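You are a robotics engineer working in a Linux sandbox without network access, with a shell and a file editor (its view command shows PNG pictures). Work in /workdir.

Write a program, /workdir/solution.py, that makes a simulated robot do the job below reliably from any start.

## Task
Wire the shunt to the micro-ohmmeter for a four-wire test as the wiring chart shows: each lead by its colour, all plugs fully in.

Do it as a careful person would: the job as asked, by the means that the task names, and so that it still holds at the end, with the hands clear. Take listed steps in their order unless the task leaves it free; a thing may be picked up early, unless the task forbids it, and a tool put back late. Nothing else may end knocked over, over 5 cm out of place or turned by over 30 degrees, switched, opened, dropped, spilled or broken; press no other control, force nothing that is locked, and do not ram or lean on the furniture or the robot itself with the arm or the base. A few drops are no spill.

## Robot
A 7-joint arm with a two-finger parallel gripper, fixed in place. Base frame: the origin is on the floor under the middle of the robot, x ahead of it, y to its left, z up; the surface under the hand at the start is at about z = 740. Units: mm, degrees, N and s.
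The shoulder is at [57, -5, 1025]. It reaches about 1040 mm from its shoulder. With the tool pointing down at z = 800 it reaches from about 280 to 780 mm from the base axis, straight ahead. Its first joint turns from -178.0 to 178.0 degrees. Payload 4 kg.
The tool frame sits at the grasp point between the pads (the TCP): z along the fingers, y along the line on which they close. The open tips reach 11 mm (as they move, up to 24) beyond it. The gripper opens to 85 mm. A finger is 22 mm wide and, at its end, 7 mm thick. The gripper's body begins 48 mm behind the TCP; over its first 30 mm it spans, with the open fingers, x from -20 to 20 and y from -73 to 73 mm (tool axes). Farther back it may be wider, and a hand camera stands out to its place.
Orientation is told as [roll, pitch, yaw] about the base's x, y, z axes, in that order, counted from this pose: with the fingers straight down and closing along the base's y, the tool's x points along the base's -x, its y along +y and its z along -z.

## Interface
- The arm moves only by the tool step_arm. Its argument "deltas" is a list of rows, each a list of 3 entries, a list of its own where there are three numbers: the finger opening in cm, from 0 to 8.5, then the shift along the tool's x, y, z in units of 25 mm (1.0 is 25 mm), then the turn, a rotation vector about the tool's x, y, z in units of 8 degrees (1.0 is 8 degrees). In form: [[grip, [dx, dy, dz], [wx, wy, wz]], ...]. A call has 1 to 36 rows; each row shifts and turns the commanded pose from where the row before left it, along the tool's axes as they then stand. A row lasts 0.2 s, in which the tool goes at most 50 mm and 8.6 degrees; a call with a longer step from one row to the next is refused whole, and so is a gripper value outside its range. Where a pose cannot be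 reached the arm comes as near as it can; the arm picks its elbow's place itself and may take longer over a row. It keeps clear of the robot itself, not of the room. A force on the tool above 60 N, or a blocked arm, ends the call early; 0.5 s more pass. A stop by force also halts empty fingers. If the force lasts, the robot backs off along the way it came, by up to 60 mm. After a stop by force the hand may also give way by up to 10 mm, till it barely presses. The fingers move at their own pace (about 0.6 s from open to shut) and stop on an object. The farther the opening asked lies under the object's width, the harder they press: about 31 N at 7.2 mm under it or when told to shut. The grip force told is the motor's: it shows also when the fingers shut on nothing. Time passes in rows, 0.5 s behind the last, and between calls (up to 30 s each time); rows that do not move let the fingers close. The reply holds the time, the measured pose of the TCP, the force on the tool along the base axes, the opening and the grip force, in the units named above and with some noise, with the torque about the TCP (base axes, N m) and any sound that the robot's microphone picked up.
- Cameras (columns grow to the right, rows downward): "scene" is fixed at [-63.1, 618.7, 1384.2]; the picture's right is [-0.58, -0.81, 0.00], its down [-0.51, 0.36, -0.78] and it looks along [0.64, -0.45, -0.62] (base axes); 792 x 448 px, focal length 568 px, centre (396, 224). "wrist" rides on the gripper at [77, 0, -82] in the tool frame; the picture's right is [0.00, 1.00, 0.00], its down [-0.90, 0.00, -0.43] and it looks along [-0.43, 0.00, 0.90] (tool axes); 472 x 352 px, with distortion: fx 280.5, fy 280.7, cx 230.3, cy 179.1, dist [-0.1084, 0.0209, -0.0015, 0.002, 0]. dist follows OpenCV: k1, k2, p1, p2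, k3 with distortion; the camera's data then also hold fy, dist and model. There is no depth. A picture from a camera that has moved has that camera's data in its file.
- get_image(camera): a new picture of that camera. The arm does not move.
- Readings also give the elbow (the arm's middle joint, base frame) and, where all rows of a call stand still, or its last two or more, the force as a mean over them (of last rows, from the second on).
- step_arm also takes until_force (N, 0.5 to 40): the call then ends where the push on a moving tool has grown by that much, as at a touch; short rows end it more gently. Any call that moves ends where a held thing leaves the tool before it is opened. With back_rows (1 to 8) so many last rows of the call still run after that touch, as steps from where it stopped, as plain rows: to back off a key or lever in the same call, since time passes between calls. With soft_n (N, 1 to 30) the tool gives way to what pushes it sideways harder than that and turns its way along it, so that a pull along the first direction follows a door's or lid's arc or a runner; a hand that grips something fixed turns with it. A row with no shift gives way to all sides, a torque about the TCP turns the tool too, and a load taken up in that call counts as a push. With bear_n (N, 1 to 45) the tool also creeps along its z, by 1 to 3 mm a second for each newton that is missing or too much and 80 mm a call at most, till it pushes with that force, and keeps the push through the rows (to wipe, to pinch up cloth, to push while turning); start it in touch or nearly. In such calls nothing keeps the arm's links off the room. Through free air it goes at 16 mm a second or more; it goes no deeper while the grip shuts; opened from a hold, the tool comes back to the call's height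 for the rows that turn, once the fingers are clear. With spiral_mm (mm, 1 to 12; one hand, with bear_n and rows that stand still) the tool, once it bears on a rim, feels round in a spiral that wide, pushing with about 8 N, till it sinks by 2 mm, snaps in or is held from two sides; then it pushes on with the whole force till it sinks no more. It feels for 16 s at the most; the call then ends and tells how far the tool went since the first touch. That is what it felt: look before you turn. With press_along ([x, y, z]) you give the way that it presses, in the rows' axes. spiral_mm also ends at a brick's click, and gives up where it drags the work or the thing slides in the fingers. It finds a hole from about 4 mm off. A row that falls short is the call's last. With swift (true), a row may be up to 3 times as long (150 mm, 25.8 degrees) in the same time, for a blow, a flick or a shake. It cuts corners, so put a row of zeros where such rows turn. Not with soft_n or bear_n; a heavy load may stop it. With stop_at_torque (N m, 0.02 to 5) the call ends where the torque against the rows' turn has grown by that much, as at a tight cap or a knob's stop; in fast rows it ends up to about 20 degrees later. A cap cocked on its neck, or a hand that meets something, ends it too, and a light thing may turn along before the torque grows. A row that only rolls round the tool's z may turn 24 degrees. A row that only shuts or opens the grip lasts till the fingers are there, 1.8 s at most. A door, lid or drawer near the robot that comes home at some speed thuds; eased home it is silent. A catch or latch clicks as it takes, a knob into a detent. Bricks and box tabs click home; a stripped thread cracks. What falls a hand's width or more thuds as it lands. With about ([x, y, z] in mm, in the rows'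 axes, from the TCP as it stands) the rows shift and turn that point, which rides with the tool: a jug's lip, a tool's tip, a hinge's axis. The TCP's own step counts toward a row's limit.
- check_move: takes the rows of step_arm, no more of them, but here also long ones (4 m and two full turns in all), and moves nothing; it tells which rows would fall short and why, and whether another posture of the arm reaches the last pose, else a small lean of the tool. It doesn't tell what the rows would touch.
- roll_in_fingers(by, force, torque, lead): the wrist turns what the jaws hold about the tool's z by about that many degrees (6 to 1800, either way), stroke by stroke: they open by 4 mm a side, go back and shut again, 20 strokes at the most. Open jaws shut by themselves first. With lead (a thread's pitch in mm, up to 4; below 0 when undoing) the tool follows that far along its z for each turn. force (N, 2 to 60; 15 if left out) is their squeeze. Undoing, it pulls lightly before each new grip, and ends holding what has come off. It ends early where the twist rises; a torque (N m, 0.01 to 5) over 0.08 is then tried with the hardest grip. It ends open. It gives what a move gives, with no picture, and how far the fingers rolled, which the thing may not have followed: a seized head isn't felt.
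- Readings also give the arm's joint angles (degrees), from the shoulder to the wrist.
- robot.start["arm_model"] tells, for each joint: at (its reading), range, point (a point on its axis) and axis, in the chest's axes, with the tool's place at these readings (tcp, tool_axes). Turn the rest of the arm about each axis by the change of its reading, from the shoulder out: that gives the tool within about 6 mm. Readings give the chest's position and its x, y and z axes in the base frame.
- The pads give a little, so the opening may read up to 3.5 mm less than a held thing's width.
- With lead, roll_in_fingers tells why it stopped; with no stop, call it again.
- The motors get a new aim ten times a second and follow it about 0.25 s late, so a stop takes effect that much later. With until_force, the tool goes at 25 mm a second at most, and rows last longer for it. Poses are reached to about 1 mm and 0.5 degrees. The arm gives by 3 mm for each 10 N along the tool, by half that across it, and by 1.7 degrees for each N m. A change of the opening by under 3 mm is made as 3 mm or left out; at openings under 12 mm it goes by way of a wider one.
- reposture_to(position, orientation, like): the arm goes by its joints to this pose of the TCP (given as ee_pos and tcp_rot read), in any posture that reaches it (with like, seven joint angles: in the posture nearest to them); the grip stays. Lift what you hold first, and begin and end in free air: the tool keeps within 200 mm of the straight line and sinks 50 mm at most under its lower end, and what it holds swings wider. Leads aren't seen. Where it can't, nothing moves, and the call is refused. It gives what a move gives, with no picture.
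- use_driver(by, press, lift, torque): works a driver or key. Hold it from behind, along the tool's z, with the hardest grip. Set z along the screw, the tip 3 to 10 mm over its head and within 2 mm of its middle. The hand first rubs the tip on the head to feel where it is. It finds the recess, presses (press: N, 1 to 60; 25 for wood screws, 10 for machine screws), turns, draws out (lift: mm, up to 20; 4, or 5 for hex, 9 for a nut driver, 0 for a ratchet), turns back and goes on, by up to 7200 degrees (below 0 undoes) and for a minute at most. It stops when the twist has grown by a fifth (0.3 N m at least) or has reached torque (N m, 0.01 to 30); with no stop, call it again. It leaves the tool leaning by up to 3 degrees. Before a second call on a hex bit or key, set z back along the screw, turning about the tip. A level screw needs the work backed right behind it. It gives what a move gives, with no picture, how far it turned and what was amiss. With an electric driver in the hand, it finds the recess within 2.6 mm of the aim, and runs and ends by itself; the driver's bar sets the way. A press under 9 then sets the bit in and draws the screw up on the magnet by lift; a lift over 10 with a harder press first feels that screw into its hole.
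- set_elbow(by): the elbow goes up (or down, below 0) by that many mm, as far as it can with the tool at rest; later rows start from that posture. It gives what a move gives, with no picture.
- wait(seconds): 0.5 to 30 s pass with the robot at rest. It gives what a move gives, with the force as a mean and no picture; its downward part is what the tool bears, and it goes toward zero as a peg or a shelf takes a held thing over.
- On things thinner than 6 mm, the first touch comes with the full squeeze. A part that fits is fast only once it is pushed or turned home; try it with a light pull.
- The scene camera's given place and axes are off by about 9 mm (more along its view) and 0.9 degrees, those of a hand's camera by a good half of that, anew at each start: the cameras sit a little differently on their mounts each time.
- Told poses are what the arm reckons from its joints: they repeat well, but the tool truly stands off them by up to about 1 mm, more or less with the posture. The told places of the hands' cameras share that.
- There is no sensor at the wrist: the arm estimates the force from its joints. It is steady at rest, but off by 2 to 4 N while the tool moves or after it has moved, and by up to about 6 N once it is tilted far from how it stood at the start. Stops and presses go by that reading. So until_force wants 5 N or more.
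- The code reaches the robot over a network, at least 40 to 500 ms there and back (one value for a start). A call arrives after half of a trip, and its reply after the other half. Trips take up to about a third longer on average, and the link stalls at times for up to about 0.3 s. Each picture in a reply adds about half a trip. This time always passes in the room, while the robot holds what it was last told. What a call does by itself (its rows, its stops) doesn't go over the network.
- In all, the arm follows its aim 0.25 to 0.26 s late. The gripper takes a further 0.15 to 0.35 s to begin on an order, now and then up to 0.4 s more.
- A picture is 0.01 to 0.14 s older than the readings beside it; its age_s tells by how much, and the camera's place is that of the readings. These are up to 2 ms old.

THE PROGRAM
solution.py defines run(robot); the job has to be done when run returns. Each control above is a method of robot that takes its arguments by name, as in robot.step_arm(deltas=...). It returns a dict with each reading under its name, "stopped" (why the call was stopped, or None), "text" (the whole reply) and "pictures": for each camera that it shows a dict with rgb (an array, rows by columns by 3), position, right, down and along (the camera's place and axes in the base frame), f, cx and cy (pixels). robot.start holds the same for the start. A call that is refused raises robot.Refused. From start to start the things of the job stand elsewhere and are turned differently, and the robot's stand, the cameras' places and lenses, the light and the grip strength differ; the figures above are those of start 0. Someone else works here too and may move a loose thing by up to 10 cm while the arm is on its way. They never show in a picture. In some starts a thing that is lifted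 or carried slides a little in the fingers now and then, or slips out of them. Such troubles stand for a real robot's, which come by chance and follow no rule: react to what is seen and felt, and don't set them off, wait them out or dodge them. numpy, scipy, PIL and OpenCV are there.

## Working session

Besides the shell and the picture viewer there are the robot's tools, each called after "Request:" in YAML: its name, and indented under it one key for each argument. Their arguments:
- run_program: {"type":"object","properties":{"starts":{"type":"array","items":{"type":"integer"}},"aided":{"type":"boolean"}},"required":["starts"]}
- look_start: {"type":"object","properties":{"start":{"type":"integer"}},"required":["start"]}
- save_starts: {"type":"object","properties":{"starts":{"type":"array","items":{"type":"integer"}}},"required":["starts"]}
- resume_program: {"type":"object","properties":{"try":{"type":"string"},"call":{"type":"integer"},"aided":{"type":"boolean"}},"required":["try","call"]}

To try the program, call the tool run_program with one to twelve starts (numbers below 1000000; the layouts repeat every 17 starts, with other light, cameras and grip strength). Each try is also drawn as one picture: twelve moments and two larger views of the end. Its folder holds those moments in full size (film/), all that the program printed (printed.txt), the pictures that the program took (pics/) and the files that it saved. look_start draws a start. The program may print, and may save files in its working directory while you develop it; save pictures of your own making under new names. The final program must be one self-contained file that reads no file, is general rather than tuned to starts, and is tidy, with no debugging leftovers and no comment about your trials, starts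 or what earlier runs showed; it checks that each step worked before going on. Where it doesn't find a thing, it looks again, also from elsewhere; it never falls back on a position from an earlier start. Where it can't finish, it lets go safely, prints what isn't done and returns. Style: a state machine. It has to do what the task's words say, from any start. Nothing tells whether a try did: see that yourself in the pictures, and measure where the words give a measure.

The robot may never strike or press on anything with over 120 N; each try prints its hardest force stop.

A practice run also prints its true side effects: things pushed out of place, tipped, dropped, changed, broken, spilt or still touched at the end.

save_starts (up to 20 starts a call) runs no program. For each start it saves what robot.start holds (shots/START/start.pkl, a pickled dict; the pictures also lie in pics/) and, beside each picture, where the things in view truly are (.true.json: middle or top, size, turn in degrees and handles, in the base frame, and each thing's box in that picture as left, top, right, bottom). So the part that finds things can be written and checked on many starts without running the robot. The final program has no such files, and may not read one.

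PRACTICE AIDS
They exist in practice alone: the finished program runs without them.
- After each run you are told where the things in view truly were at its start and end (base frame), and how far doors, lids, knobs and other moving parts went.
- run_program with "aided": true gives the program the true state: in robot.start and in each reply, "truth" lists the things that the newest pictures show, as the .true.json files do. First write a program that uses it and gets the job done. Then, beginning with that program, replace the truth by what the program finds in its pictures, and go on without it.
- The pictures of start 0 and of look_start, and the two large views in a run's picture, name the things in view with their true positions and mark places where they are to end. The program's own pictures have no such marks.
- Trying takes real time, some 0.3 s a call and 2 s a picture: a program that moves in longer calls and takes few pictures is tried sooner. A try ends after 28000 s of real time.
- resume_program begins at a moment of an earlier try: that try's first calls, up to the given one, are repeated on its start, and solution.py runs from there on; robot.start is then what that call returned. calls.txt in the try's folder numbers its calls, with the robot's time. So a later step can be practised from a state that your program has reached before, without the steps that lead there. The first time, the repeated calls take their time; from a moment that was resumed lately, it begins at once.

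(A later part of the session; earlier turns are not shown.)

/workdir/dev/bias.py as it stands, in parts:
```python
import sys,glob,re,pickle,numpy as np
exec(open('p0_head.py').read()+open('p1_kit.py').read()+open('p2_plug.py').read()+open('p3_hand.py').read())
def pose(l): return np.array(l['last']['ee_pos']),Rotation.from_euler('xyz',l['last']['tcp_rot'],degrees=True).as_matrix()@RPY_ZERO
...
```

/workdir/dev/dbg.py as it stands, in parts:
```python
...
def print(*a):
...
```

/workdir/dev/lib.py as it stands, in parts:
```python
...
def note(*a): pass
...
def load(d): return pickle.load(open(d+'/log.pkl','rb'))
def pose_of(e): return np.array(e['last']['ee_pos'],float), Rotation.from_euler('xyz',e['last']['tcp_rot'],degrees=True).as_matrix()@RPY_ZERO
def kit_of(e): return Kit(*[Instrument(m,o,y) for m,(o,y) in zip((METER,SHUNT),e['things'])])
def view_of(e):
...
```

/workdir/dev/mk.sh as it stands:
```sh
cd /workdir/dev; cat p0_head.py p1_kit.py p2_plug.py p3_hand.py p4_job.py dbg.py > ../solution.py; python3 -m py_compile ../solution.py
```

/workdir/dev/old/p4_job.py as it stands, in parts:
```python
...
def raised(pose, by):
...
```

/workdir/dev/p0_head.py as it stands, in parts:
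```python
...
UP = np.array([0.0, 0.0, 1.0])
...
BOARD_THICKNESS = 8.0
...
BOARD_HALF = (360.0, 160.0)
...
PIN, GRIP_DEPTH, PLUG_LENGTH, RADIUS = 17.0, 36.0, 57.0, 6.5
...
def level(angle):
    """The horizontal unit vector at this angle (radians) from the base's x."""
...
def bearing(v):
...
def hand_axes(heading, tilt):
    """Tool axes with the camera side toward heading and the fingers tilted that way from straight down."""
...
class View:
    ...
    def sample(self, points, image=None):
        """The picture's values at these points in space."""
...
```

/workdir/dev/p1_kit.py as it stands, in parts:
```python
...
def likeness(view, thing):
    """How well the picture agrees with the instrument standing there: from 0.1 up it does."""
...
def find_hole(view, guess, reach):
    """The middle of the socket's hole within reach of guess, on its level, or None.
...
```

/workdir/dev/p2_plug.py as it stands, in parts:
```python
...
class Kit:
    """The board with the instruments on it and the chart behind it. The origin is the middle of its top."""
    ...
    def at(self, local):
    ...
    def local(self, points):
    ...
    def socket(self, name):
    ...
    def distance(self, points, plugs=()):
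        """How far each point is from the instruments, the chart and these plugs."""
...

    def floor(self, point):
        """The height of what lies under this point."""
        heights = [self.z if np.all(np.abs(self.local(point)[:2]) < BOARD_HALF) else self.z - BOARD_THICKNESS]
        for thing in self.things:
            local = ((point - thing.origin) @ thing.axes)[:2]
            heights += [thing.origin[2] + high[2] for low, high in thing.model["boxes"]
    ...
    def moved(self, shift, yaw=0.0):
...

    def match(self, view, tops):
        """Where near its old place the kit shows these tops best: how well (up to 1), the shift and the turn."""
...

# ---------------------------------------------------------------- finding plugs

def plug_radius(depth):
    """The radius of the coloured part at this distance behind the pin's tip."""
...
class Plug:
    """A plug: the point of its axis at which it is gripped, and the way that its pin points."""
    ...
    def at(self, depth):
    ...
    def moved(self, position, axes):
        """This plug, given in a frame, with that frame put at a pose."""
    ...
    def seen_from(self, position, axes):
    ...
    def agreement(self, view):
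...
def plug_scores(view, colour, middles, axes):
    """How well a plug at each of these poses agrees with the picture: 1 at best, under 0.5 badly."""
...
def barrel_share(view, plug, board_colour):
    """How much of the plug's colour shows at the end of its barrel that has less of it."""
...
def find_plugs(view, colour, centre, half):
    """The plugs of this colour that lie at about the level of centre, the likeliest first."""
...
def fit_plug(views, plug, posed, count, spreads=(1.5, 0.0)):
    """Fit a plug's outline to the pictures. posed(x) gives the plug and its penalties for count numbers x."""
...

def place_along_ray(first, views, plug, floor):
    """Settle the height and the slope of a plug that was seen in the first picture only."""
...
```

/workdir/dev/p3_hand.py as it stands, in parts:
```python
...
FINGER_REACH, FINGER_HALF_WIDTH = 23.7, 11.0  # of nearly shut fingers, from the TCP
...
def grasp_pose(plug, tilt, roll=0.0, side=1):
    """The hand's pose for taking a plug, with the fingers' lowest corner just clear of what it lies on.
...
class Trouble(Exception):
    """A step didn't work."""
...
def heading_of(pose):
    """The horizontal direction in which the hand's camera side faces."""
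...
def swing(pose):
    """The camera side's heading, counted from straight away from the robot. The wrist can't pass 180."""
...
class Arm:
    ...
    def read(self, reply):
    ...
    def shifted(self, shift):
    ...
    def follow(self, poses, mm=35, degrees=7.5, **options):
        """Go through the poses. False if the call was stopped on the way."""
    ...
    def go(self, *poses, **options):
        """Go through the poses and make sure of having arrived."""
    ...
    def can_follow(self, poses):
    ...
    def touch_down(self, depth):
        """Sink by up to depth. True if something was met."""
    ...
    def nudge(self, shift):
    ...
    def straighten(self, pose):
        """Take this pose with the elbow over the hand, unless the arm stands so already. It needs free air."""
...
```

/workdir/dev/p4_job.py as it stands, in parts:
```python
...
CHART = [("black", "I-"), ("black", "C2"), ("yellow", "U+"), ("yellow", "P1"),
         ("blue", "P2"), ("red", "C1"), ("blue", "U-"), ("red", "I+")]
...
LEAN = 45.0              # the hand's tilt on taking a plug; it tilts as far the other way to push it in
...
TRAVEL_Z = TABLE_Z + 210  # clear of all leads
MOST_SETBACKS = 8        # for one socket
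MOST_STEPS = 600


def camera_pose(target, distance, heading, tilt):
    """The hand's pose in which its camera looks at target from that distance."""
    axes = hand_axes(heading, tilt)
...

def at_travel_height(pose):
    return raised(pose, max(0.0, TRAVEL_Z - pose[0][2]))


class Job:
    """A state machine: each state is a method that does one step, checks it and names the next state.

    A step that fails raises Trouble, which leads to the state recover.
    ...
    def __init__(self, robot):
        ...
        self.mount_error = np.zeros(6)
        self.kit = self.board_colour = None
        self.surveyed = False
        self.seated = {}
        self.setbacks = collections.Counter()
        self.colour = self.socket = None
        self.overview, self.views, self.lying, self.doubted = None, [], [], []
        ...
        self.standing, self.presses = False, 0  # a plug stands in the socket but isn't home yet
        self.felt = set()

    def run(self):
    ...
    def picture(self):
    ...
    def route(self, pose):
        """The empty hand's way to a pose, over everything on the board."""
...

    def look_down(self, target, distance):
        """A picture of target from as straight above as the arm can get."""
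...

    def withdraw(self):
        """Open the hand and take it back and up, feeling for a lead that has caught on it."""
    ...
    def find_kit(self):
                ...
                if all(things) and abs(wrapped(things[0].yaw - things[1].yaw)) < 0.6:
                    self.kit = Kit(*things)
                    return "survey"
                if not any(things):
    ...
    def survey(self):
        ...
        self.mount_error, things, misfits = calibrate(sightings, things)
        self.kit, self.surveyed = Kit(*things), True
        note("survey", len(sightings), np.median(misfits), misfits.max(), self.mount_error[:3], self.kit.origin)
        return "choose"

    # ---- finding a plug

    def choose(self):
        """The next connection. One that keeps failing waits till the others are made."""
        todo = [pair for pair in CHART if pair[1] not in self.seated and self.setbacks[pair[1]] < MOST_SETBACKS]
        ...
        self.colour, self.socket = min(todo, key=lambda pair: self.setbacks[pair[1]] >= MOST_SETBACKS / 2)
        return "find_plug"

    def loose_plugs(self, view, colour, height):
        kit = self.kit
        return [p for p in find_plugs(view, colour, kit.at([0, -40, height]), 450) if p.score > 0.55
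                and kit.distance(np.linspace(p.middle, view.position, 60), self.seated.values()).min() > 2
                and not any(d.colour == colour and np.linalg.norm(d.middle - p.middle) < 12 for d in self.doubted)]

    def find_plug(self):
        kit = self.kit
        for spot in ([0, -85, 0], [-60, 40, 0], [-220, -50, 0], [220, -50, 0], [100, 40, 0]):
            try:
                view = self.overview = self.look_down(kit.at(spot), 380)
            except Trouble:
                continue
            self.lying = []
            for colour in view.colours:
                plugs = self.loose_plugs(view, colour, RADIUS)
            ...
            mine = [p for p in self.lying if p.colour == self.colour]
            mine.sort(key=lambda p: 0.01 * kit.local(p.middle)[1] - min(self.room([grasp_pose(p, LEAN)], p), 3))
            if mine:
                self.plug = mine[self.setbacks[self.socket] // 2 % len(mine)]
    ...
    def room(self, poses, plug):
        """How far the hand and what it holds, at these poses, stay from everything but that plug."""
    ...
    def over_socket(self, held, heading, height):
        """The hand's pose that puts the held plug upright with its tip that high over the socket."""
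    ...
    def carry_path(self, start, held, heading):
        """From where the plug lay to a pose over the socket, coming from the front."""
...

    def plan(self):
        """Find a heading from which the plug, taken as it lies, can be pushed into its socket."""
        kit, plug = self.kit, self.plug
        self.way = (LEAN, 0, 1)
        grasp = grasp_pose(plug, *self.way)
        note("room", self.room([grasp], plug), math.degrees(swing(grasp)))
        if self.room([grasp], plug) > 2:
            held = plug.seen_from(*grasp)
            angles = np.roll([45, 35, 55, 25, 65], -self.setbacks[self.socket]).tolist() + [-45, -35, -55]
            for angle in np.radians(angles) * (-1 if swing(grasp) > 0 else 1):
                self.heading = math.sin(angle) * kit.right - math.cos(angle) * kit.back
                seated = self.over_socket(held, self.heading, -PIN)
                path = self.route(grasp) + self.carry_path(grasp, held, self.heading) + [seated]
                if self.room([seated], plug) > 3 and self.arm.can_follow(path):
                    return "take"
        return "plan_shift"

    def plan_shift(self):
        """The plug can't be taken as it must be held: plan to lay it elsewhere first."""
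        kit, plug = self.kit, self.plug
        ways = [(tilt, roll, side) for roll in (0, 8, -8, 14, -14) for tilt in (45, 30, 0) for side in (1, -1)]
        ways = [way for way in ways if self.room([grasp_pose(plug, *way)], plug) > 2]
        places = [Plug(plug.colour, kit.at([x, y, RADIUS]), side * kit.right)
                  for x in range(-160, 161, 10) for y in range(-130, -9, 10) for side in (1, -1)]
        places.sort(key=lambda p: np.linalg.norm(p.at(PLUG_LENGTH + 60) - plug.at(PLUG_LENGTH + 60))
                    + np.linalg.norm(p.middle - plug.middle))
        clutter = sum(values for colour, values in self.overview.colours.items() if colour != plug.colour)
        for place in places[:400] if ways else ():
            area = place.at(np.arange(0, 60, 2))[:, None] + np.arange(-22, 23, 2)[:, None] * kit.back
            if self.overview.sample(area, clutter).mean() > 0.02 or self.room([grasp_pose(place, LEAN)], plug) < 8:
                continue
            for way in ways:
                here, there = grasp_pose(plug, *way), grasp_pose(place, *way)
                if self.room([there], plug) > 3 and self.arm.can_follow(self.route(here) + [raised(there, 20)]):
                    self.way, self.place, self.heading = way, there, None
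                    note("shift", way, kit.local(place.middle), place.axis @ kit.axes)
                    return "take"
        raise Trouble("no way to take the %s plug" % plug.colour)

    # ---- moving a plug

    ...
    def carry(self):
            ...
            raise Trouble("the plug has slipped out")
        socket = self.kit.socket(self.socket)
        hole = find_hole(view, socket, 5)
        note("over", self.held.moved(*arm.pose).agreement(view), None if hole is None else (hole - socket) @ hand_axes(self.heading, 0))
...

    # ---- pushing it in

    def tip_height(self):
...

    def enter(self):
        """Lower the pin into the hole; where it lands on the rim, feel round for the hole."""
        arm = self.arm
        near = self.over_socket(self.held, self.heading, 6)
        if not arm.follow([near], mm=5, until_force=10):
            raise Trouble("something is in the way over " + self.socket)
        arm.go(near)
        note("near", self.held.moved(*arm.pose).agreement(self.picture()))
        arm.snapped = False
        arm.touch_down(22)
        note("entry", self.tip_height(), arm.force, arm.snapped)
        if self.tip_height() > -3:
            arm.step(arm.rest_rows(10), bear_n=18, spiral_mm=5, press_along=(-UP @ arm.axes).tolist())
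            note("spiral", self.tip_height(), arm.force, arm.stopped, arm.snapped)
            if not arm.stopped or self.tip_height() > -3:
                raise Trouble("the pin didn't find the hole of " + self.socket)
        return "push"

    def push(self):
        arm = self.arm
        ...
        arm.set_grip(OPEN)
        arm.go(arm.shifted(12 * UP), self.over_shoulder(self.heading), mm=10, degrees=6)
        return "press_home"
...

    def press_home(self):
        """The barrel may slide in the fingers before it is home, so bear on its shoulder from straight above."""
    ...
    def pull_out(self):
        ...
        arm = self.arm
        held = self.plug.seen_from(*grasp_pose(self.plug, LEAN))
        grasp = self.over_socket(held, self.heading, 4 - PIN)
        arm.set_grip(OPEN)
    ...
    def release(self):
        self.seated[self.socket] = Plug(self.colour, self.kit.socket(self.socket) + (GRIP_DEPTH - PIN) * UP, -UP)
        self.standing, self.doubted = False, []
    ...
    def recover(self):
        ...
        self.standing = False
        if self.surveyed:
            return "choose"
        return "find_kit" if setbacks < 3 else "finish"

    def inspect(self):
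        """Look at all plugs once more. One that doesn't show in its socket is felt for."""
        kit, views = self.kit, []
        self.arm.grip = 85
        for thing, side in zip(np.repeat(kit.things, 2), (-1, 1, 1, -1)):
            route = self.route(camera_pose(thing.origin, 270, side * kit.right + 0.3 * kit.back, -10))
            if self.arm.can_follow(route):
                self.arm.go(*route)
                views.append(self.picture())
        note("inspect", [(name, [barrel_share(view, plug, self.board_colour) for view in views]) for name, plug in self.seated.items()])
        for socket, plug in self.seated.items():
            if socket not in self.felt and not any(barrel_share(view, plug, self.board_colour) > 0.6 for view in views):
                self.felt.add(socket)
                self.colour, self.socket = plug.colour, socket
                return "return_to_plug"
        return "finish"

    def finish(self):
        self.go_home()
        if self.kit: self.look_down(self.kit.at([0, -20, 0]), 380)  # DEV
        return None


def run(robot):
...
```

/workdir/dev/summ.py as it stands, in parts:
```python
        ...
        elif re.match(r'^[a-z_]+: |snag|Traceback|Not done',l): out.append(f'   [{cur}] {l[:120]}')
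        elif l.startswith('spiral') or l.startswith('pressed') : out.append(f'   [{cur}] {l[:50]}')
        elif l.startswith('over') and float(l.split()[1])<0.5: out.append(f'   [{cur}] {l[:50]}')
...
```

```bash
cd /workdir/dev; python3 - <<'E'
s=open('p2_plug.py').read()
a=s.index('    def match(self, view, tops):'); b=s.index('\n\n# ---------------------------------------------------------------- finding plugs')
s=s[:a]+'''    def located(self, view, tops):
        """The kit where the picture shows these tops, not far from its old place; None if it doesn't."""
        kit = self
        for margin, yaws in ((130, np.arange(-36, 37, 1.5)), (8, np.arange(-1.5, 1.6, 0.25))):
            found = []
            for yaw in np.radians(yaws):
                turned = kit.moved(0, yaw)
                scores = np.mean([cv2.matchTemplate(wide, top, cv2.TM_CCOEFF_NORMED)
                                  for wide, top in zip(turned.tops(view, margin), tops)], 0)
                _, score, _, corner = cv2.minMaxLoc(scores)
                found.append((score, turned.moved(turned.axes[:, :2] @ (2 * np.array(corner) - margin))))
            score, kit = max(found, key=lambda pair: pair[0])
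        return kit if score > 0.45 else None

    def plug_in(self, colour, name):
        """A plug that is home in this socket."""
        return Plug(colour, self.socket(name) + (GRIP_DEPTH - PIN) * UP, -UP)
'''+s[b:]
s=s.replace('''        heights = [self.z if np.all(np.abs(self.local(point)[:2]) < BOARD_HALF) else self.z - BOARD_THICKNESS]
''','''        heights = [self.z if self.is_over_board(point) else self.z - BOARD_THICKNESS]
''')
s=s.replace('''    def floor(self, point):''','''    def is_over_board(self, point):
        return bool(np.all(np.abs(self.local(point)[:2]) < BOARD_HALF))

    def floor(self, point):''')
s=s.replace('''def place_along_ray(''','''def fit_held_plug(view, plug):
    """How far the plug in the fingers stands from this pose along its own axis, as a new pose."""
    middles = plug.middle + np.arange(-14, 15)[:, None] * plug.axis
    scores = plug_scores(view, plug.colour, middles, np.tile(plug.axis, (len(middles), 1)))
    middle = middles[np.argmax(scores)]

    def posed(x):
        return Plug(plug.colour, middle + x[0] * plug.axis, plug.axis), 0.03 * x

    return fit_plug([view], Plug(plug.colour, middle, plug.axis), posed, 1)


def place_along_ray(''')
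open('p2_plug.py','w').write(s)
E
cat > e7.py <<'E'
from lib import *
import time
rng=np.random.default_rng(0)
R=[]
for d in sorted(glob.glob('/workdir/runs/014*')):
    tops=None; out=[]
    A=load(d); L=[e for e in A if e['tag'].startswith(('find_plug','finish'))]
    for e in L[:14]+L[-1:]:
        v=view_of(e); kit=kit_of(e)
        if tops is None: tops=kit.tops(v); lk=[round(likeness(v,t),2) for t in kit.things]; continue
        sh=np.array([*rng.uniform(-70,70,2),0]); yaw=rng.uniform(-.4,.4)
        k2=kit.moved(sh,yaw).located(v,tops); k3=kit.located(v,tops)
        out.append([max(np.linalg.norm(k.socket(n)-kit.socket(n)) for _,n in CHART) if k else 99 for k in(k2,k3)])
    print(d[-7:],lk,np.max(out,0))
    for e in A:
        if e['tag'].startswith('carry') and e['held']:
            col=e['tag'].split()[1]; v=view_of(e); p,Rr=pose_of(e); pl=Plug(col,*e['held']).moved(p,Rr)
            T=min([t for t in e['truth'] if t['name']==col+' banana plug'],key=lambda t:np.linalg.norm(t['centre']-p))
            f=fit_held_plug(v,Plug(col,pl.middle+rng.uniform(-10,10)*UP,pl.axis)); R.append([f.at(28.5)[2]-T['centre'][2],f.score])
R=np.array(R); print(R.mean(0),R.std(0),R.min(0),R.max(0))
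E
python3 e7.py
```

```text
_start0 [0.34, 0.65] [1.75 1.07]
start10 [0.32, 0.64] [1.46 1.07]
start11 [0.34, 0.7] [1.45 0.  ]
start12 [0.34, 0.64] [2.69 1.07]
start13 [0.34, 0.62] [2.09 1.07]
start14 [0.33, 0.69] [1.61 0.  ]
start15 [0.32, 0.64] [1.69 0.  ]
_start5 [0.34, 0.62] [2.37 0.  ]
_start6 [0.33, 0.6] [1.7 0. ]
_start9 [0.34, 0.66] [2.08 1.07]
[-0.56  0.73] [0.59 0.05] [-1.93  0.55] [0.86 0.79]
```

```bash
cd /workdir/dev; python3 - <<'E'
s=open('p4_job.py').read()
def rep(a,b,n=1):
    global s
    assert s.count(a)==n,(s.count(a),a)
    s=s.replace(a,b)
def between(a,b,new):
    global s
    i=s.index(a); j=s.index(b,i); s=s[:i]+new+s[j:]

rep('''MOST_STEPS = 600
''','''MOST_STEPS = 600

# Where the pin feels for the hole, as (toward the camera's side, across).
PECKS = [(0, 0), (2, 0), (-2, 0), (1, 1.5), (1, -1.5), (4, 0), (-1, 1.5), (-1, -1.5), (-4, 0), (6, 0), (0, 0)]
''')
between('def at_travel_height(pose):','\n\nclass Job','''def at_travel_height(pose):
    """The empty hand over this pose, clear of all leads and leaning no farther than the wrist can up there."""
    if pose[0][2] >= TRAVEL_Z:
        return pose
    tilt = math.degrees(math.asin(pose[1][:, 2] @ heading_of(pose)))
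    return pose[0] + (TRAVEL_Z - pose[0][2]) * UP, hand_axes(heading_of(pose), np.clip(tilt, -26, 45))
''')
rep('''        self.kit = self.board_colour = None
        self.surveyed = False
        self.seated = {}
        self.setbacks = collections.Counter()
''','''        self.kit = self.board_colour = self.tops = None
        self.seated = {}
        self.setbacks, self.shifts = collections.Counter(), collections.Counter()
''')
rep('''        self.felt = set()
''','''        self.checked = set()
''')
between('    def look_down(self, target, distance):','    def withdraw','''    def look_from(self, poses):
        """A picture from the first of these poses that the arm can get to, or None."""
        arm = self.arm
        arm.grip = 85
        for pose in poses:
            if arm.can_follow(self.route(pose)):
                arm.go(*self.route(pose))
                if arm.position[2] > TRAVEL_Z + 40:
                    arm.straighten(arm.pose)
                return self.picture()
        return None

    def look_down(self, target, distance):
        """A picture of target from as straight above as the arm can get."""
        headings = [self.kit.back, target] if self.kit else [target]
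        poses = [camera_pose(target, distance, heading, tilt) for tilt in (25.5, 12, 40, 0, -12) for heading in headings]
        view = self.look_from(poses)
        if view is None:
            self.go_home()
            view = self.look_from(poses)
        if view is None:
            raise Trouble("the camera can't get over its target")
        return view

    def go_home(self):
        """Lift the hand high over the table, facing away from the robot, with the elbow up."""
        arm = self.arm
        ahead = level(bearing(arm.position))
        home = 450 * ahead + (TRAVEL_Z + 130) * UP
        if not arm.follow([at_travel_height(arm.pose), (home, hand_axes(heading_of(arm.pose), 0))]):
            raise Trouble("the hand can't get clear")
        arm.straighten((home, hand_axes(ahead, 10)))

    def move_kit(self, kit):
        self.kit = kit
        self.seated = {name: kit.plug_in(plug.colour, name) for name, plug in self.seated.items()}

''')
rep('''        self.kit, self.surveyed = Kit(*things), True
''','''        self.kit = Kit(*things)
''')
rep('''self.mount_error[:3], self.kit.origin)
        return "choose"
''','''self.mount_error[:3], self.kit.origin)
        view = self.look_down(self.kit.at(OVERVIEWS[0]), 380)
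        if min(likeness(view, thing) for thing in things) < 0.1:
            raise Trouble("the instruments aren't where they were measured")
        self.tops = self.kit.tops(view)
        return "choose"
''')
rep('''# Where the pin feels''','''# Where the camera looks for loose plugs, on the board. The first view shows the whole kit.
OVERVIEWS = [(0, -85, 0), (-60, 40, 0), (-220, -50, 0), (220, -50, 0), (100, 40, 0)]

# Where the pin feels''')
rep('''        return "find_plug"

    def loose_plugs(self, view, colour, height):
        kit = self.kit
        return [p for p in find_plugs(view, colour, kit.at([0, -40, height]), 450) if p.score > 0.55
                and kit.distance(np.linspace(p.middle, view.position, 60), self.seated.values()).min() > 2
                and not any(d.colour == colour and np.linalg.norm(d.middle - p.middle) < 12 for d in self.doubted)]
''','''        return "check_kit"

    def check_kit(self):
        """See whether the board still stands where it did."""
        self.overview = self.look_down(self.kit.at(OVERVIEWS[0]), 380)
        kit = self.kit.located(self.overview, self.tops)
        if kit is None and not self.seated:
            self.tops = None
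            raise Trouble("the kit is no longer where it stood")
        if kit and max(np.linalg.norm(kit.socket(name) - self.kit.socket(name)) for _, name in CHART) > 4:
            note("kit moved", kit.origin - self.kit.origin)
            self.move_kit(kit)
        return "find_plug"

    def loose_plugs(self, view, colour, height):
        """The plugs of a colour that lie about that high, those on the board first."""
        kit = self.kit
        plugs = [p for p in find_plugs(view, colour, kit.at([0, -40, height]), 450) if p.score > 0.55
                 and kit.distance(np.linspace(p.middle, view.position, 60), self.seated.values()).min() > 2
                 and not any(d.colour == colour and np.linalg.norm(d.middle - p.middle) < 12 for d in self.doubted)]
        return sorted(plugs, key=lambda p: not kit.is_over_board(p.middle))
''')
rep('''        for spot in ([0, -85, 0], [-60, 40, 0], [-220, -50, 0], [220, -50, 0], [100, 40, 0]):
            try:
                view = self.overview = self.look_down(kit.at(spot), 380)
            except Trouble:
                continue
            self.lying = []
''','''        for spot in OVERVIEWS:
            if spot != OVERVIEWS[0]:
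                self.overview = self.look_down(kit.at(spot), 380)
            view, self.lying = self.overview, []
''')
rep('''            mine.sort(key=lambda p: 0.01 * kit.local(p.middle)[1] - min(self.room([grasp_pose(p, LEAN)], p), 3))
''','''            mine.sort(key=lambda p: (not kit.is_over_board(p.middle),
                                     0.01 * kit.local(p.middle)[1] - min(self.room([grasp_pose(p, LEAN)], p), 3)))
''')
between('    def plan(self):','    # ---- moving a plug','''    def plan(self):
        """Find a heading from which the plug, taken as it lies, can be pushed into its socket."""
        kit, plug = self.kit, self.plug
        angles = np.roll([45, 35, 55, 25, 65], -self.setbacks[self.socket]).tolist() + [-45, -35, -55]
        for lean in (LEAN, LEAN - 8):
            grasp = grasp_pose(plug, lean)
            note("room", lean, self.room([grasp], plug), math.degrees(swing(grasp)))
            if self.room([grasp], plug) < 2:
                continue
            held = plug.seen_from(*grasp)
            for angle in np.radians(angles) * (-1 if swing(grasp) > 0 else 1):
                heading = math.sin(angle) * kit.right - math.cos(angle) * kit.back
                seated = self.over_socket(held, heading, -PIN)
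                lowest = seated[0][2] + (self.hand @ seated[1][2]).min()
                path = self.route(grasp) + self.carry_path(grasp, held, heading) + [seated]
                if lowest > kit.z + 15 and self.room([seated], plug) > 3 and self.arm.can_follow(path):
                    self.way, self.heading = (lean, 0, 1), heading
                    return "take"
        return "plan_shift"

    def plan_shift(self):
        """The plug can't be taken as it must be held: plan to lay it elsewhere first.

        Its cord may turn it back, so from the second time on the place must suit its present heading too.
        """
        kit, plug = self.kit, self.plug
        self.shifts[self.socket] += 1
        if self.shifts[self.socket] > 3:
            self.setbacks[self.socket] += 1
        headings = [level(bearing(plug.axis))] if self.shifts[self.socket] % 2 == 0 else []
        ways = [(tilt, roll, side) for roll in (0, 8, -8, 14, -14) for tilt in (45, 30, 0) for side in (1, -1)]
        ways = [way for way in ways if self.room([grasp_pose(plug, *way)], plug) > 2]
        places = [Plug(plug.colour, kit.at([x, y, RADIUS]), side * kit.right)
                  for x in range(-160, 161, 10) for y in range(-130, -9, 10) for side in (1, -1)]
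        places.sort(key=lambda p: np.linalg.norm(p.at(PLUG_LENGTH + 60) - plug.at(PLUG_LENGTH + 60))
                    + np.linalg.norm(p.middle - plug.middle))
        clutter = sum(values for colour, values in self.overview.colours.items() if colour != plug.colour)
        for place in places[:400] if ways else ():
            area = place.at(np.arange(0, 60, 2))[:, None] + np.arange(-22, 23, 2)[:, None] * kit.back
            grasps = [grasp_pose(Plug(plug.colour, place.middle, axis), LEAN) for axis in [place.axis] + headings]
            if (np.linalg.norm(place.middle - plug.middle) < 20 * len(headings)
                    or self.overview.sample(area, clutter).mean() > 0.02 or self.room(grasps, plug) < 8):
                continue
            for way in ways:
                here, there = grasp_pose(plug, *way), grasp_pose(place, *way)
                if self.room([there], plug) > 3 and self.arm.can_follow(self.route(here) + [raised(there, 20)]):
                    self.way, self.place, self.heading = way, there, None
                    note("shift", way, kit.local(place.middle), place.axis @ kit.axes)
                    return "take"
        raise Trouble("no way to take the %s plug" % plug.colour)

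''')
between('        socket = self.kit.socket(self.socket)\n        hole = find_hole(view, socket, 5)','    # ---- pushing it in','''        plug = fit_held_plug(view, self.held.moved(*arm.pose))
        socket = self.kit.socket(self.socket)
        hole = find_hole(view, socket, 6)
        note("over", plug.score, (plug.middle - self.held.moved(*arm.pose).middle)[2], None if hole is None else (hole - socket) @ hand_axes(self.heading, 0))
        if plug.score < 0.4:
            raise Trouble("the plug has turned in the fingers")
        self.held = plug.seen_from(*arm.pose)
        if hole is not None and np.linalg.norm(hole - socket) > 1.5:
            self.move_kit(self.kit.moved(hole - socket))
        return "enter"

''')
between('    def enter(self):','    def push(self):','''    def enter(self):
        """Lower the pin into the hole; where it lands on the rim, lift it and try a little to one side."""
        arm = self.arm
        position, axes = self.over_socket(self.held, self.heading, 5)
        if not arm.follow([(position, axes)], mm=5, until_force=10):
            raise Trouble("something is in the way over " + self.socket)
        note("near", self.held.moved(*arm.pose).agreement(self.picture()))
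        arm.snapped, rim = False, 0.0
        for ahead, across in PECKS:
            arm.go((position + ahead * self.heading + across * axes[:, 1], axes))
            arm.touch_down(21)
            note("entry", self.tip_height(), ahead, across, arm.force, arm.snapped)
            if self.tip_height() < rim - 3:
                return "push"
            rim = max(rim, self.tip_height())
            arm.nudge((position[2] - arm.position[2]) * UP)
        raise Trouble("the pin didn't find the hole of " + self.socket)

''')
between('        arm.go(arm.shifted(12 * UP), self.over_shoulder(self.heading)','    def press_home(self):','''        for pose in self.over_shoulder([self.heading]):
            if arm.can_follow([arm.shifted(12 * UP), pose, raised(pose, -20)]):
                arm.go(arm.shifted(12 * UP), pose, mm=10, degrees=6)
                return "press_home"
        self.withdraw()
        return "return_to_plug"

    def over_shoulder(self, headings):
        """Poses with the fingertips round the boot of a plug that stands in the socket, the upright ones first."""
        boot = self.kit.socket(self.socket) + 44 * UP
        turns = [hand_axes(heading, tilt) for tilt in (0, -8, -16) for heading in headings]
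        return [(boot - FINGER_REACH * axes[:, 2], axes) for axes in turns]

    def return_to_plug(self):
        arm, right, back = self.arm, self.kit.right, self.kit.back
        arm.grip = 40
        for pose in self.over_shoulder([right, -right, right - back, -right - back, back]):
            if arm.can_follow(self.route(pose)) and self.room([pose], self.seated.get(self.socket, self.plug)) > 2:
                arm.go(at_travel_height(arm.pose), at_travel_height(pose))
                if arm.follow([pose], mm=5, until_force=10):
                    return "press_home"
                break
        raise Trouble("the hand can't get to the plug in " + self.socket)

''')
rep('''grasp_pose(self.plug, LEAN))
        grasp = self.over''','''grasp_pose(self.plug, *self.way))
        grasp = self.over''')
rep('''Plug(self.colour, self.kit.socket(self.socket) + (GRIP_DEPTH - PIN) * UP, -UP)''','''self.kit.plug_in(self.colour, self.socket)''')
rep('''        if self.surveyed:
''','''        if self.tops:
''')
between('    def inspect(self):','    def finish(self):','''    def inspect(self):
        """Look at all plugs once more. One that doesn't show in its socket is felt for."""
        right, back = self.kit.right, self.kit.back
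        shots = [(310, back, 60), (270, right + 0.3 * back, -10), (270, 0.3 * back - right, -10),
                 (310, back + right, 60), (310, back - right, 60)]
        for thing in self.kit.things:
            for shot in shots:
                unseen = [name for name in thing.model["sockets"] if name in self.seated and name not in self.checked]
                view = self.look_from([camera_pose(thing.origin, *shot)]) if unseen else None
                if view:
                    note("inspect", shot[0], shot[1] @ self.kit.axes, [(name, barrel_share(view, self.seated[name], self.board_colour)) for name in unseen])
                    self.checked |= {name for name in unseen if barrel_share(view, self.seated[name], self.board_colour) > 0.6}
        return "feel"

    def feel(self):
        for socket, plug in self.seated.items():
            if socket not in self.checked:
                self.checked.add(socket)
                self.colour, self.socket = plug.colour, socket
                return "return_to_plug"
        return "finish"

''')
open('p4_job.py','w').write(s)
E
sh mk.sh; grep -n "inspect\|feel" p4_job.py
```

```text
19:# Where the pin feels for the hole, as (toward the camera's side, across).
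131:        """Open the hand and take it back and up, feeling for a lead that has caught on it."""
204:            return "inspect"
518:    def inspect(self):
528:                    note("inspect", shot[0], shot[1] @ self.kit.axes, [(name, barrel_share(view, self.seated[name], self.board_colour)) for name in unseen])
530:        return "feel"
532:    def feel(self):
```

```bash
cd /workdir/dev; sed -i 's/np.clip(tilt, -26, 45)/np.clip(tilt, -26, 26)/' p4_job.py; sh mk.sh
```

```text
(no output)
```

Request:
run_program:
  starts: [32,22,33,20,24,25]
  aided: true

```text
start 32: the program ran to its end; ended at 665 s after 403 calls; force stops 0; side effects: none; picture: runs/018_start32/film.png
truly, at the start (base frame, mm): red test lead middle [551.0, -7.0, 750.0]; red banana plug middle [422.0, 97.0, 754.0], turned 44.0 degrees; red banana plug middle [451.0, 125.0, 754.0], turned -136.0 degrees; black test lead middle [309.0, 359.0, 750.0]; black banana plug middle [408.0, 227.0, 754.0], turned -136.0 degrees; black banana plug middle [437.0, 255.0, 754.0], turned 45.0 degrees; yellow test lead middle [251.0, 303.0, 750.0]; yellow banana plug middle [351.0, 171.0, 754.0], turned -141.0 degrees; yellow banana plug middle [380.0, 199.0, 754.0], turned -137.0 degrees; blue test lead middle [609.0, 49.0, 750.0]; blue banana plug middle [480.0, 153.0, 754.0], turned -136.0 degrees; blue banana plug middle [509.0, 181.0, 754.0], turned -136.0 degrees; micro-ohmmeter middle [446.0, 379.0, 775.0], turned -46.0 degrees; shunt kit board middle [476.0, 221.0, 744.0], turned -46.0 degrees; wiring chart middle [697.0, 379.0, 873.0], turned -45.0 degrees
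truly, at the end (base frame, mm): red test lead middle [447.0, 266.0, 813.0]; red banana plug middle [564.0, 229.0, 791.0], turned -6.0 degrees; red banana plug middle [381.0, 413.0, 815.0], turned -61.0 degrees; black test lead middle [533.0, 261.0, 818.0]; black banana plug middle [413.0, 380.0, 815.0], turned -89.0 degrees; black banana plug middle [689.0, 99.0, 791.0], turned -87.0 degrees; yellow test lead middle [476.0, 281.0, 817.0]; yellow banana plug middle [445.0, 347.0, 815.0], turned -87.0 degrees; yellow banana plug middle [602.0, 189.0, 791.0], turned -80.0 degrees; blue test lead middle [510.0, 231.0, 800.0]; blue banana plug middle [650.0, 139.0, 791.0], turned 21.0 degrees; blue banana plug middle [477.0, 314.0, 814.0], turned 81.0 degrees; shunt kit board middle [477.0, 221.0, 744.0], turned -46.0 degrees; micro-ohmmeter middle [446.0, 379.0, 775.0], turned -46.0 degrees; mounted shunt middle [641.0, 178.0, 770.0], turned -46.0 degrees; wiring chart middle [697.0, 379.0, 873.0], turned -45.0 degrees
8 {}

start 22: the program ran to its end; ended at 738 s after 447 calls; force stops 0; side effects: none; picture: runs/018_start22/film.png
truly, at the start (base frame, mm): red test lead middle [534.0, 149.0, 750.0]; red banana plug middle [406.0, 253.0, 754.0], turned 44.0 degrees; red banana plug middle [435.0, 281.0, 754.0], turned -137.0 degrees; black test lead middle [293.0, 515.0, 750.0]; black banana plug middle [392.0, 383.0, 754.0], turned -136.0 degrees; black banana plug middle [421.0, 411.0, 754.0], turned 44.0 degrees; yellow test lead middle [236.0, 460.0, 750.0]; yellow banana plug middle [335.0, 328.0, 754.0], turned -141.0 degrees; yellow banana plug middle [364.0, 355.0, 754.0], turned -137.0 degrees; blue test lead middle [592.0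, 204.0, 750.0]; blue banana plug middle [464.0, 309.0, 754.0], turned -136.0 degrees; blue banana plug middle [493.0, 337.0, 754.0], turned -137.0 degrees; shunt kit board middle [461.0, 377.0, 744.0], turned -46.0 degrees; micro-ohmmeter middle [431.0, 536.0, 775.0], turned -46.0 degrees; mounted shunt middle [624.0, 333.0, 770.0], turned -46.0 degrees
truly, at the end (base frame, mm): red test lead middle [433.0, 431.0, 818.0]; red banana plug middle [548.0, 385.0, 791.0], turned 0.0 degrees; red banana plug middle [366.0, 570.0, 815.0], turned 39.0 degrees; black test lead middle [516.0, 419.0, 818.0]; black banana plug middle [398.0, 536.0, 815.0], turned -97.0 degrees; black banana plug middle [672.0, 255.0, 791.0], turned -78.0 degrees; yellow test lead middle [459.0, 438.0, 815.0]; yellow banana plug middle [430.0, 503.0, 815.0], turned -81.0 degrees; yellow banana plug middle [586.0, 345.0, 790.0], turned -65.0 degrees; blue test lead middle [572.0, 331.0, 815.0]; blue banana plug middle [635.0, 294.0, 791.0], turned 8.0 degrees; blue banana plug middle [462.0, 470.0, 814.0], turned 14.0 degrees; shunt kit board middle [461.0, 377.0, 744.0], turned -46.0 degrees; micro-ohmmeter middle [431.0, 536.0, 775.0], turned -46.0 degrees; mounted shunt middle [625.0, 334.0, 770.0], turned -46.0 degrees; wiring chart middle [661.0, 556.0, 873.0], turned -45.0 degrees
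8 {'I-': 1}

start 33: the program ran to its end; ended at 1056 s after 667 calls; force stops 0; side effects: none; picture: runs/018_start33/film.png
truly, at the start (base frame, mm): red test lead middle [606.0, 18.0, 750.0]; red banana plug middle [473.0, 117.0, 754.0], turned 47.0 degrees; red banana plug middle [501.0, 146.0, 754.0], turned -134.0 degrees; black test lead middle [349.0, 374.0, 750.0]; black banana plug middle [454.0, 246.0, 754.0], turned -134.0 degrees; black banana plug middle [482.0, 275.0, 754.0], turned 47.0 degrees; yellow test lead middle [294.0, 316.0, 750.0]; yellow banana plug middle [399.0, 188.0, 754.0], turned -139.0 degrees; yellow banana plug middle [426.0, 217.0, 754.0], turned -134.0 degrees; blue test lead middle [661.0, 76.0, 750.0]; blue banana plug middle [529.0, 175.0, 754.0], turned -134.0 degrees; blue banana plug middle [556.0, 204.0, 754.0], turned -134.0 degrees; micro-ohmmeter middle [485.0, 400.0, 775.0], turned -44.0 degrees; shunt kit board middle [522.0, 243.0, 744.0], turned -44.0 degrees
truly, at the end (base frame, mm): red test lead middle [494.0, 288.0, 813.0]; red banana plug middle [609.0, 254.0, 791.0], turned 4.0 degrees; red banana plug middle [420.0, 431.0, 815.0], turned -60.0 degrees; black test lead middle [576.0, 283.0, 817.0]; black banana plug middle [453.0, 399.0, 815.0], turned -76.0 degrees; black banana plug middle [740.0, 130.0, 791.0], turned -78.0 degrees; yellow test lead middle [535.0, 328.0, 819.0]; yellow banana plug middle [486.0, 367.0, 815.0], turned -42.0 degrees; yellow banana plug middle [649.0, 216.0, 791.0], turned 27.0 degrees; blue test lead middle [590.0, 240.0, 819.0]; blue banana plug middle [700.0, 168.0, 791.0], turned 26.0 degrees; blue banana plug middle [520.0, 336.0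, 815.0], turned 10.0 degrees; shunt kit board middle [523.0, 243.0, 744.0], turned -44.0 degrees; micro-ohmmeter middle [486.0, 400.0, 775.0], turned -44.0 degrees; mounted shunt middle [688.0, 206.0, 770.0], turned -44.0 degrees; wiring chart middle [732.0, 414.0, 873.0], turned -45.0 degrees
8 {'U+': 1, 'P1': 1, 'U-': 1}

start 20: the program ran to its end; ended at 600 s after 376 calls; force stops 0; side effects: none; picture: runs/018_start20/film.png
truly, at the start (base frame, mm): red test lead middle [584.0, 89.0, 750.0]; red banana plug middle [456.0, 194.0, 754.0], turned 44.0 degrees; red banana plug middle [485.0, 222.0, 754.0], turned -137.0 degrees; black test lead middle [345.0, 456.0, 750.0]; black banana plug middle [443.0, 324.0, 754.0], turned -137.0 degrees; black banana plug middle [472.0, 351.0, 754.0], turned 44.0 degrees; yellow test lead middle [287.0, 402.0, 750.0]; yellow banana plug middle [385.0, 269.0, 754.0], turned -142.0 degrees; yellow banana plug middle [414.0, 296.0, 754.0], turned -137.0 degrees; blue test lead middle [642.0, 144.0, 750.0]; blue banana plug middle [514.0, 249.0, 754.0], turned -137.0 degrees; blue banana plug middle [543.0, 277.0, 754.0], turned -137.0 degrees
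truly, at the end (base frame, mm): red test lead middle [486.0, 373.0, 819.0]; red banana plug middle [599.0, 325.0, 791.0], turned -7.0 degrees; red banana plug middle [418.0, 510.0, 815.0], turned 39.0 degrees; black test lead middle [569.0, 358.0, 819.0]; black banana plug middle [450.0, 477.0, 814.0], turned -81.0 degrees; black banana plug middle [722.0, 194.0, 791.0], turned -82.0 degrees; yellow test lead middle [514.0, 377.0, 816.0]; yellow banana plug middle [481.0, 444.0, 815.0], turned -86.0 degrees; yellow banana plug middle [636.0, 285.0, 791.0], turned -82.0 degrees; blue test lead middle [622.0, 271.0, 815.0]; blue banana plug middle [685.0, 234.0, 791.0], turned 8.0 degrees; blue banana plug middle [513.0, 410.0, 815.0], turned 19.0 degrees; shunt kit board middle [511.0, 318.0, 744.0], turned -46.0 degrees; micro-ohmmeter middle [482.0, 476.0, 775.0], turned -46.0 degrees; mounted shunt middle [675.0, 273.0, 770.0], turned -47.0 degrees; wiring chart middle [732.0, 485.0, 873.0], turned -45.0 degrees
8 {}

start 24: the program ran to its end; ended at 654 s after 377 calls; force stops 0; side effects: none; picture: runs/018_start24/film.png
truly, at the start (base frame, mm): red test lead middle [534.0, 166.0, 750.0]; red banana plug middle [404.0, 268.0, 754.0], turned 45.0 degrees; red banana plug middle [432.0, 296.0, 754.0], turned -135.0 degrees; black test lead middle [286.0, 527.0, 750.0]; black banana plug middle [388.0, 397.0, 754.0], turned -135.0 degrees; black banana plug middle [416.0, 425.0, 754.0], turned 45.0 degrees; yellow test lead middle [229.0, 471.0, 750.0]; yellow banana plug middle [331.0, 340.0, 754.0], turned -135.0 degrees; yellow banana plug middle [360.0, 369.0, 754.0], turned -135.0 degrees; blue test lead middle [591.0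, 222.0, 750.0]; blue banana plug middle [461.0, 324.0, 754.0], turned -135.0 degrees; blue banana plug middle [489.0, 353.0, 754.0], turned -135.0 degrees; shunt kit board middle [456.0, 392.0, 744.0], turned -45.0 degrees; mounted shunt middle [621.0, 352.0, 770.0], turned -45.0 degrees; micro-ohmmeter middle [423.0, 550.0, 775.0], turned -45.0 degrees; wiring chart middle [662.0, 556.0, 873.0], turned -45.0 degrees
truly, at the end (base frame, mm): red test lead middle [427.0, 445.0, 819.0]; red banana plug middle [543.0, 402.0, 791.0], turned -9.0 degrees; red banana plug middle [358.0, 583.0, 815.0], turned 39.0 degrees; black test lead middle [511.0, 434.0, 818.0]; black banana plug middle [391.0, 550.0, 814.0], turned -82.0 degrees; black banana plug middle [670.0, 275.0, 791.0], turned -77.0 degrees; yellow test lead middle [456.0, 451.0, 816.0]; yellow banana plug middle [423.0, 518.0, 815.0], turned -85.0 degrees; yellow banana plug middle [582.0, 363.0, 791.0], turned -82.0 degrees; blue test lead middle [572.0, 348.0, 814.0]; blue banana plug middle [632.0, 314.0, 791.0], turned 12.0 degrees; blue banana plug middle [456.0, 485.0, 814.0], turned 20.0 degrees; shunt kit board middle [456.0, 393.0, 744.0], turned -45.0 degrees; micro-ohmmeter middle [423.0, 550.0, 775.0], turned -45.0 degrees; mounted shunt middle [621.0, 352.0, 770.0], turned -45.0 degrees; wiring chart middle [662.0, 556.0, 873.0], turned -45.0 degrees
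8 {}

start 25: the program ran to its end; ended at 848 s after 544 calls; force stops 1, the hardest at 60 N; side effects: none; picture: runs/018_start25/film.png
truly, at the start (base frame, mm): red test lead middle [588.0, 153.0, 750.0]; red banana plug middle [460.0, 258.0, 754.0], turned 44.0 degrees; red banana plug middle [489.0, 286.0, 754.0], turned -136.0 degrees; black test lead middle [347.0, 519.0, 750.0]; black banana plug middle [446.0, 387.0, 754.0], turned -136.0 degrees; black banana plug middle [475.0, 415.0, 754.0], turned 44.0 degrees; yellow test lead middle [289.0, 464.0, 750.0]; yellow banana plug middle [389.0, 332.0, 754.0], turned -141.0 degrees; yellow banana plug middle [418.0, 360.0, 754.0], turned -137.0 degrees; blue test lead middle [646.0, 209.0, 750.0]; blue banana plug middle [518.0, 313.0, 754.0], turned -136.0 degrees; blue banana plug middle [547.0, 341.0, 754.0], turned -137.0 degrees
truly, at the end (base frame, mm): red test lead middle [492.0, 438.0, 818.0]; red banana plug middle [602.0, 389.0, 791.0], turned -13.0 degrees; red banana plug middle [421.0, 574.0, 815.0], turned 25.0 degrees; black test lead middle [571.0, 420.0, 819.0]; black banana plug middle [453.0, 541.0, 815.0], turned -88.0 degrees; black banana plug middle [727.0, 260.0, 791.0], turned -77.0 degrees; yellow test lead middle [520.0, 441.0, 818.0]; yellow banana plug middle [485.0, 508.0, 815.0], turned -85.0 degrees; yellow banana plug middle [640.0, 350.0, 791.0], turned -79.0 degrees; blue test lead middle [623.0, 335.0, 815.0]; blue banana plug middle [689.0, 299.0, 791.0], turned 3.0 degrees; blue banana plug middle [517.0, 475.0, 815.0], turned -3.0 degrees; shunt kit board middle [515.0, 382.0, 744.0], turned -46.0 degrees; micro-ohmmeter middle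 [485.0, 541.0, 775.0], turned -46.0 degrees; mounted shunt middle [679.0, 338.0, 770.0], turned -46.0 degrees; wiring chart middle [732.0, 556.0, 873.0], turned -45.0 degrees
8 {'U-': 4}
```

```bash
cd /workdir/dev; sed -i "s/elif l.startswith('spiral') or l.startswith('pressed') :/elif l.startswith('kit moved') or l.startswith('pressed') or 'stopped' in l and 'force' in l and '60' in l:/" summ.py; python3 summ.py 018 14 | cut -c1-170; python3 - <<'E'
import glob
for d in sorted(glob.glob('/workdir/runs/018*')):
    T=open(d+'/trace.txt').read().split('\n'); o=[]
    for l in T:
        if l.startswith('== enter'): o.append(' | '+l.split()[3]+':')
        if l.startswith('entry'): o.append('%.0f'%float(l.split()[1]))
        if l.startswith('push '): o.append('S' if 'True' in l else 'x')
    print(d[-7:],*o)
E
```

```text
018_start20 takes 9 lay 1 home None felt None
018_start22 takes 10 lay 2 home None felt None
   [black I- @50] enter: the pin didn't find the hole of I-
018_start24 takes 9 lay 1 home None felt None
   [black C2 @120] over 0.45 -0.18 [-0.46, -0.36, 0.0] 
018_start25 takes 9 lay 1 home 6 felt 4
   [red C1 @293] pressed 30.47 8.9 True 
   [blue U- @352] pressed 36.34 8.1 False 
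   [blue U- @352] press_home: the plug didn't snap into U-
   [blue U- @378] pressed 36.64 8.1 False 
   [blue U- @396] pull_out: the hand didn't get to its place
   [blue U- @408] pressed 36.44 8.1 False 
   [blue U- @426] pull_out: the hand didn't get to its place
   [blue U- @438] pressed 36.04 8.1 False 
   [blue U- @456] pull_out: the hand didn't get to its place
   [blue U- @469]     step_arm ['heard: snap', 'stops so far: 5, the
   [blue U- @469] pressed 30.74 8.5 True 
018_start32 takes 10 lay 2 home None felt None
018_start33 takes 16 lay 8 home 1 felt None
   [black C2 @115] over 0.42 1.02 [-0.48, -0.13, 0.0] 
   [yellow U+ @182] push: the pin isn't in U+
   [yellow P1 @298] push: the pin isn't in P1
   [blue P2 @431] pressed 30.81 9.4 True 
start20  | I-: -1 -6 S  | C2: -6 S  | U+: -1 -5 S  | P1: -12 S  | P2: -11 S  | C1: -13 S  | U-: -6 S  | I+: -2 -2 -2 -2 -7 S
start22  | I-: -1 -1 -0 -1 -1 -0 -0 -0 -0 -0 -2  | I-: -7 S  | C2: -5 S  | U+: 0 -10 S  | P1: -0 -4 S  | P2: -2 -2 0 -1 -6 S  | C1: -7 S  | U-: -5 S  | I+: -3 -6 S
start24  | I-: -1 -0 -0 -5 S  | C2: -4 S  | U+: -6 S  | P1: -6 S  | P2: -6 S  | C1: -8 S  | U-: -5 S  | I+: -5 S
start25  | I-: -1 -10 S  | C2: -0 -11 S  | U+: -1 0 -0 -6 S  | P1: -6 S  | P2: -6 S  | C1: -5 x  | U-: -11 x  | I+: -8 S
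start32  | I-: -12 S  | C2: -11 S  | U+: -8 S  | P1: -1 -0 -6 S  | P2: -6 S  | C1: -9 S  | U-: -2 -1 -6 S  | I+: -6 S
start33  | I-: -2 0 -1 -12 S  | C2: 0 0 -4 S  | U+: -1 -1 -1 -2 -2 -7 x  | U+: -1 -1 -11 S  | P1: 0 0 -0 0 0 -0 -0 0 -1 -5 x  | P1: -6 S  | P2: -6 x  | C1: -11 S  | U-: -12 S  | I+: -12 S
```

```bash
cd /workdir/dev; python3 ent.py 018; awk '/== enter blue U-/{f=1} f' /workdir/runs/018_start25/trace.txt | head -75 | cut -c1-200
```

```text
start20 I-(0.2 -0.1 -0.8 t1|-1) C2(0.2 0.5 -0.2 t2|-6) U+(-0.4 0.5 -0.1 t1|-1) P1(0.2 0.3 -0.7 t1|-12) P2(0.2 0.4 -1.1 t1|-11) C1(-0.2 -0.1 -1.2 t0|-13) U-(0.7 -0.4 -0.5 t1|-6) I+(0.8 0.1 -0.8 t0|-2)
start22 I-(-0.2 0.7 1.3 t1|-1) I-(-0.2 0.8 -0.1 t3|-7) C2(-1.4 1.7 1.3 t1|-5) U+(-0.9 0.6 0.9 t1|0) P1(-0.5 1.5 1.0 t1|-0) P2(1.2 0.2 0.3 t0|-2) C1(-0.1 -0.7 -0.4 t1|-7) U-(0.3 -1.1 0.0 t0|-5) I+(-1.0 -1.1 -0.1 t1|-3)
start24 I-(0.2 0.6 0.7 t1|-1) C2(0.6 0.0 0.3 t1|-4) U+(-0.4 0.9 -0.6 t1|-6) P1(0.4 0.5 -0.3 t1|-6) P2(0.3 0.4 -0.6 t0|-6) C1(-0.6 0.4 -0.6 t1|-8) U-(0.6 0.5 -0.4 t1|-5) I+(0.7 0.7 -0.5 t0|-5)
start25 I-(-0.1 1.1 0.9 t1|-1) C2(-1.1 1.2 0.8 t1|-0) U+(-0.6 1.1 0.4 t1|-1) P1(-0.2 0.4 -0.8 t1|-6) P2(1.2 0.4 -0.5 t0|-6) C1(1.0 -0.1 -0.2 t3|-5) U-(2.1 -0.1 -0.4 t5|-11) I+(0.1 0.4 -0.3 t1|-8)
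start32 I-(0.5 -0.5 -0.1 t1|-12) C2(-0.1 -0.1 -0.0 t1|-11) U+(0.3 0.1 -0.1 t0|-8) P1(0.5 -0.2 0.2 t4|-1) P2(-0.0 -0.1 -1.0 t1|-6) C1(0.2 -0.2 -0.7 t0|-9) U-(-0.1 -0.9 -1.1 t2|-2) I+(-0.2 -0.2 -0.8 t0|-6)
start33 I-(-0.1 0.6 0.4 t1|-2) C2(1.3 0.1 0.1 t4|0) U+(0.6 0.7 -0.5 t8|-1) U+(1.8 0.5 -0.4 t3|-1) P1(0.5 0.4 0.3 t6|0) P1(0.8 0.1 -0.3 t4|-6) P2(0.4 -0.4 0.4 t1|-6) C1(0.7 -0.1 -0.6 t2|-11) U-(0.9 -0.2 0.0 t2|-12) I+(0.5 -0.5 -0.9 t2|-12)
== enter blue U- @328
   pic 71 true-believed [1.18, -0.12, -1.76] tilt 5
near 0.75 
entry -10.77 0 0 [0.5, 1.8, 3.1] False 
== push blue U- @332
push -19.9 [1.2, 1.1, 3.9] False 
   pic 72 true-believed [-3.73, 0.18, -5.12] tilt 2
sideways 0.41 
== press_home blue U- @352
    step_arm ['stopped in row 2: the held thing left the tool; the commanded pose is now the measured one']
shoulder 34.74 8.1 
    step_arm ['stops so far: 1', 'stopped in row 3: the arm was blocked; the commanded pose is now the measured one']
pressed 36.34 8.1 False 
press_home: the plug didn't snap into U-
== recover blue U- @370
    step_arm ['stops so far: 1']
    step_arm ['stops so far: 1']
    step_arm ['stops so far: 1']
    step_arm ['stops so far: 1']
    reposture_to ['stops so far: 1']
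== return_to_plug blue U- @375
    step_arm ['stops so far: 1']
    step_arm ['stops so far: 1']
== press_home blue U- @378
    step_arm ['stops so far: 1']
    step_arm ['stops so far: 1']
    step_arm ['stops so far: 1', 'stopped in row 2: the held thing left the tool; the commanded pose is now the measured one']
shoulder 36.54 8.1 
    step_arm ['stops so far: 1']
    step_arm ['stops so far: 1']
    step_arm ['stops so far: 1']
    step_arm ['stops so far: 1']
    step_arm ['stops so far: 1']
    step_arm ['stops so far: 1']
    step_arm ['stops so far: 1']
    step_arm ['stops so far: 1']
    step_arm ['stops so far: 1']
    step_arm ['stops so far: 1']
    step_arm ['stops so far: 1']
    step_arm ['stops so far: 1']
    step_arm ['stops so far: 1']
    step_arm ['stops so far: 2', 'stopped in row 3: the arm was blocked; the commanded pose is now the measured one']
pressed 36.64 8.1 False 
== pull_out blue U- @396
    step_arm ['stops so far: 2']
    step_arm ['stops so far: 2']
    step_arm ['stops so far: 2']
    step_arm ['stops so far: 2']
pull_out: the hand didn't get to its place
== recover blue U- @400
    step_arm ['stops so far: 2']
    step_arm ['stops so far: 2']
    step_arm ['stops so far: 2']
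    step_arm ['stops so far: 2']
    reposture_to ['stops so far: 2']
== return_to_plug blue U- @405
    step_arm ['stops so far: 2']
    step_arm ['stops so far: 2']
== press_home blue U- @408
    step_arm ['stops so far: 2']
    step_arm ['stops so far: 2']
    step_arm ['stops so far: 2']
shoulder 36.14 8.5 
    step_arm ['stops so far: 2']
    step_arm ['stops so far: 2']
    step_arm ['stops so far: 2']
    step_arm ['stops so far: 2']
    step_arm ['stops so far: 2']
    step_arm ['stops so far: 2']
    step_arm ['stops so far: 2']
    step_arm ['stops so far: 2']
    step_arm ['stops so far: 2']
    step_arm ['stops so far: 2']
    step_arm ['stops so far: 2']
    step_arm ['stops so far: 2']
```

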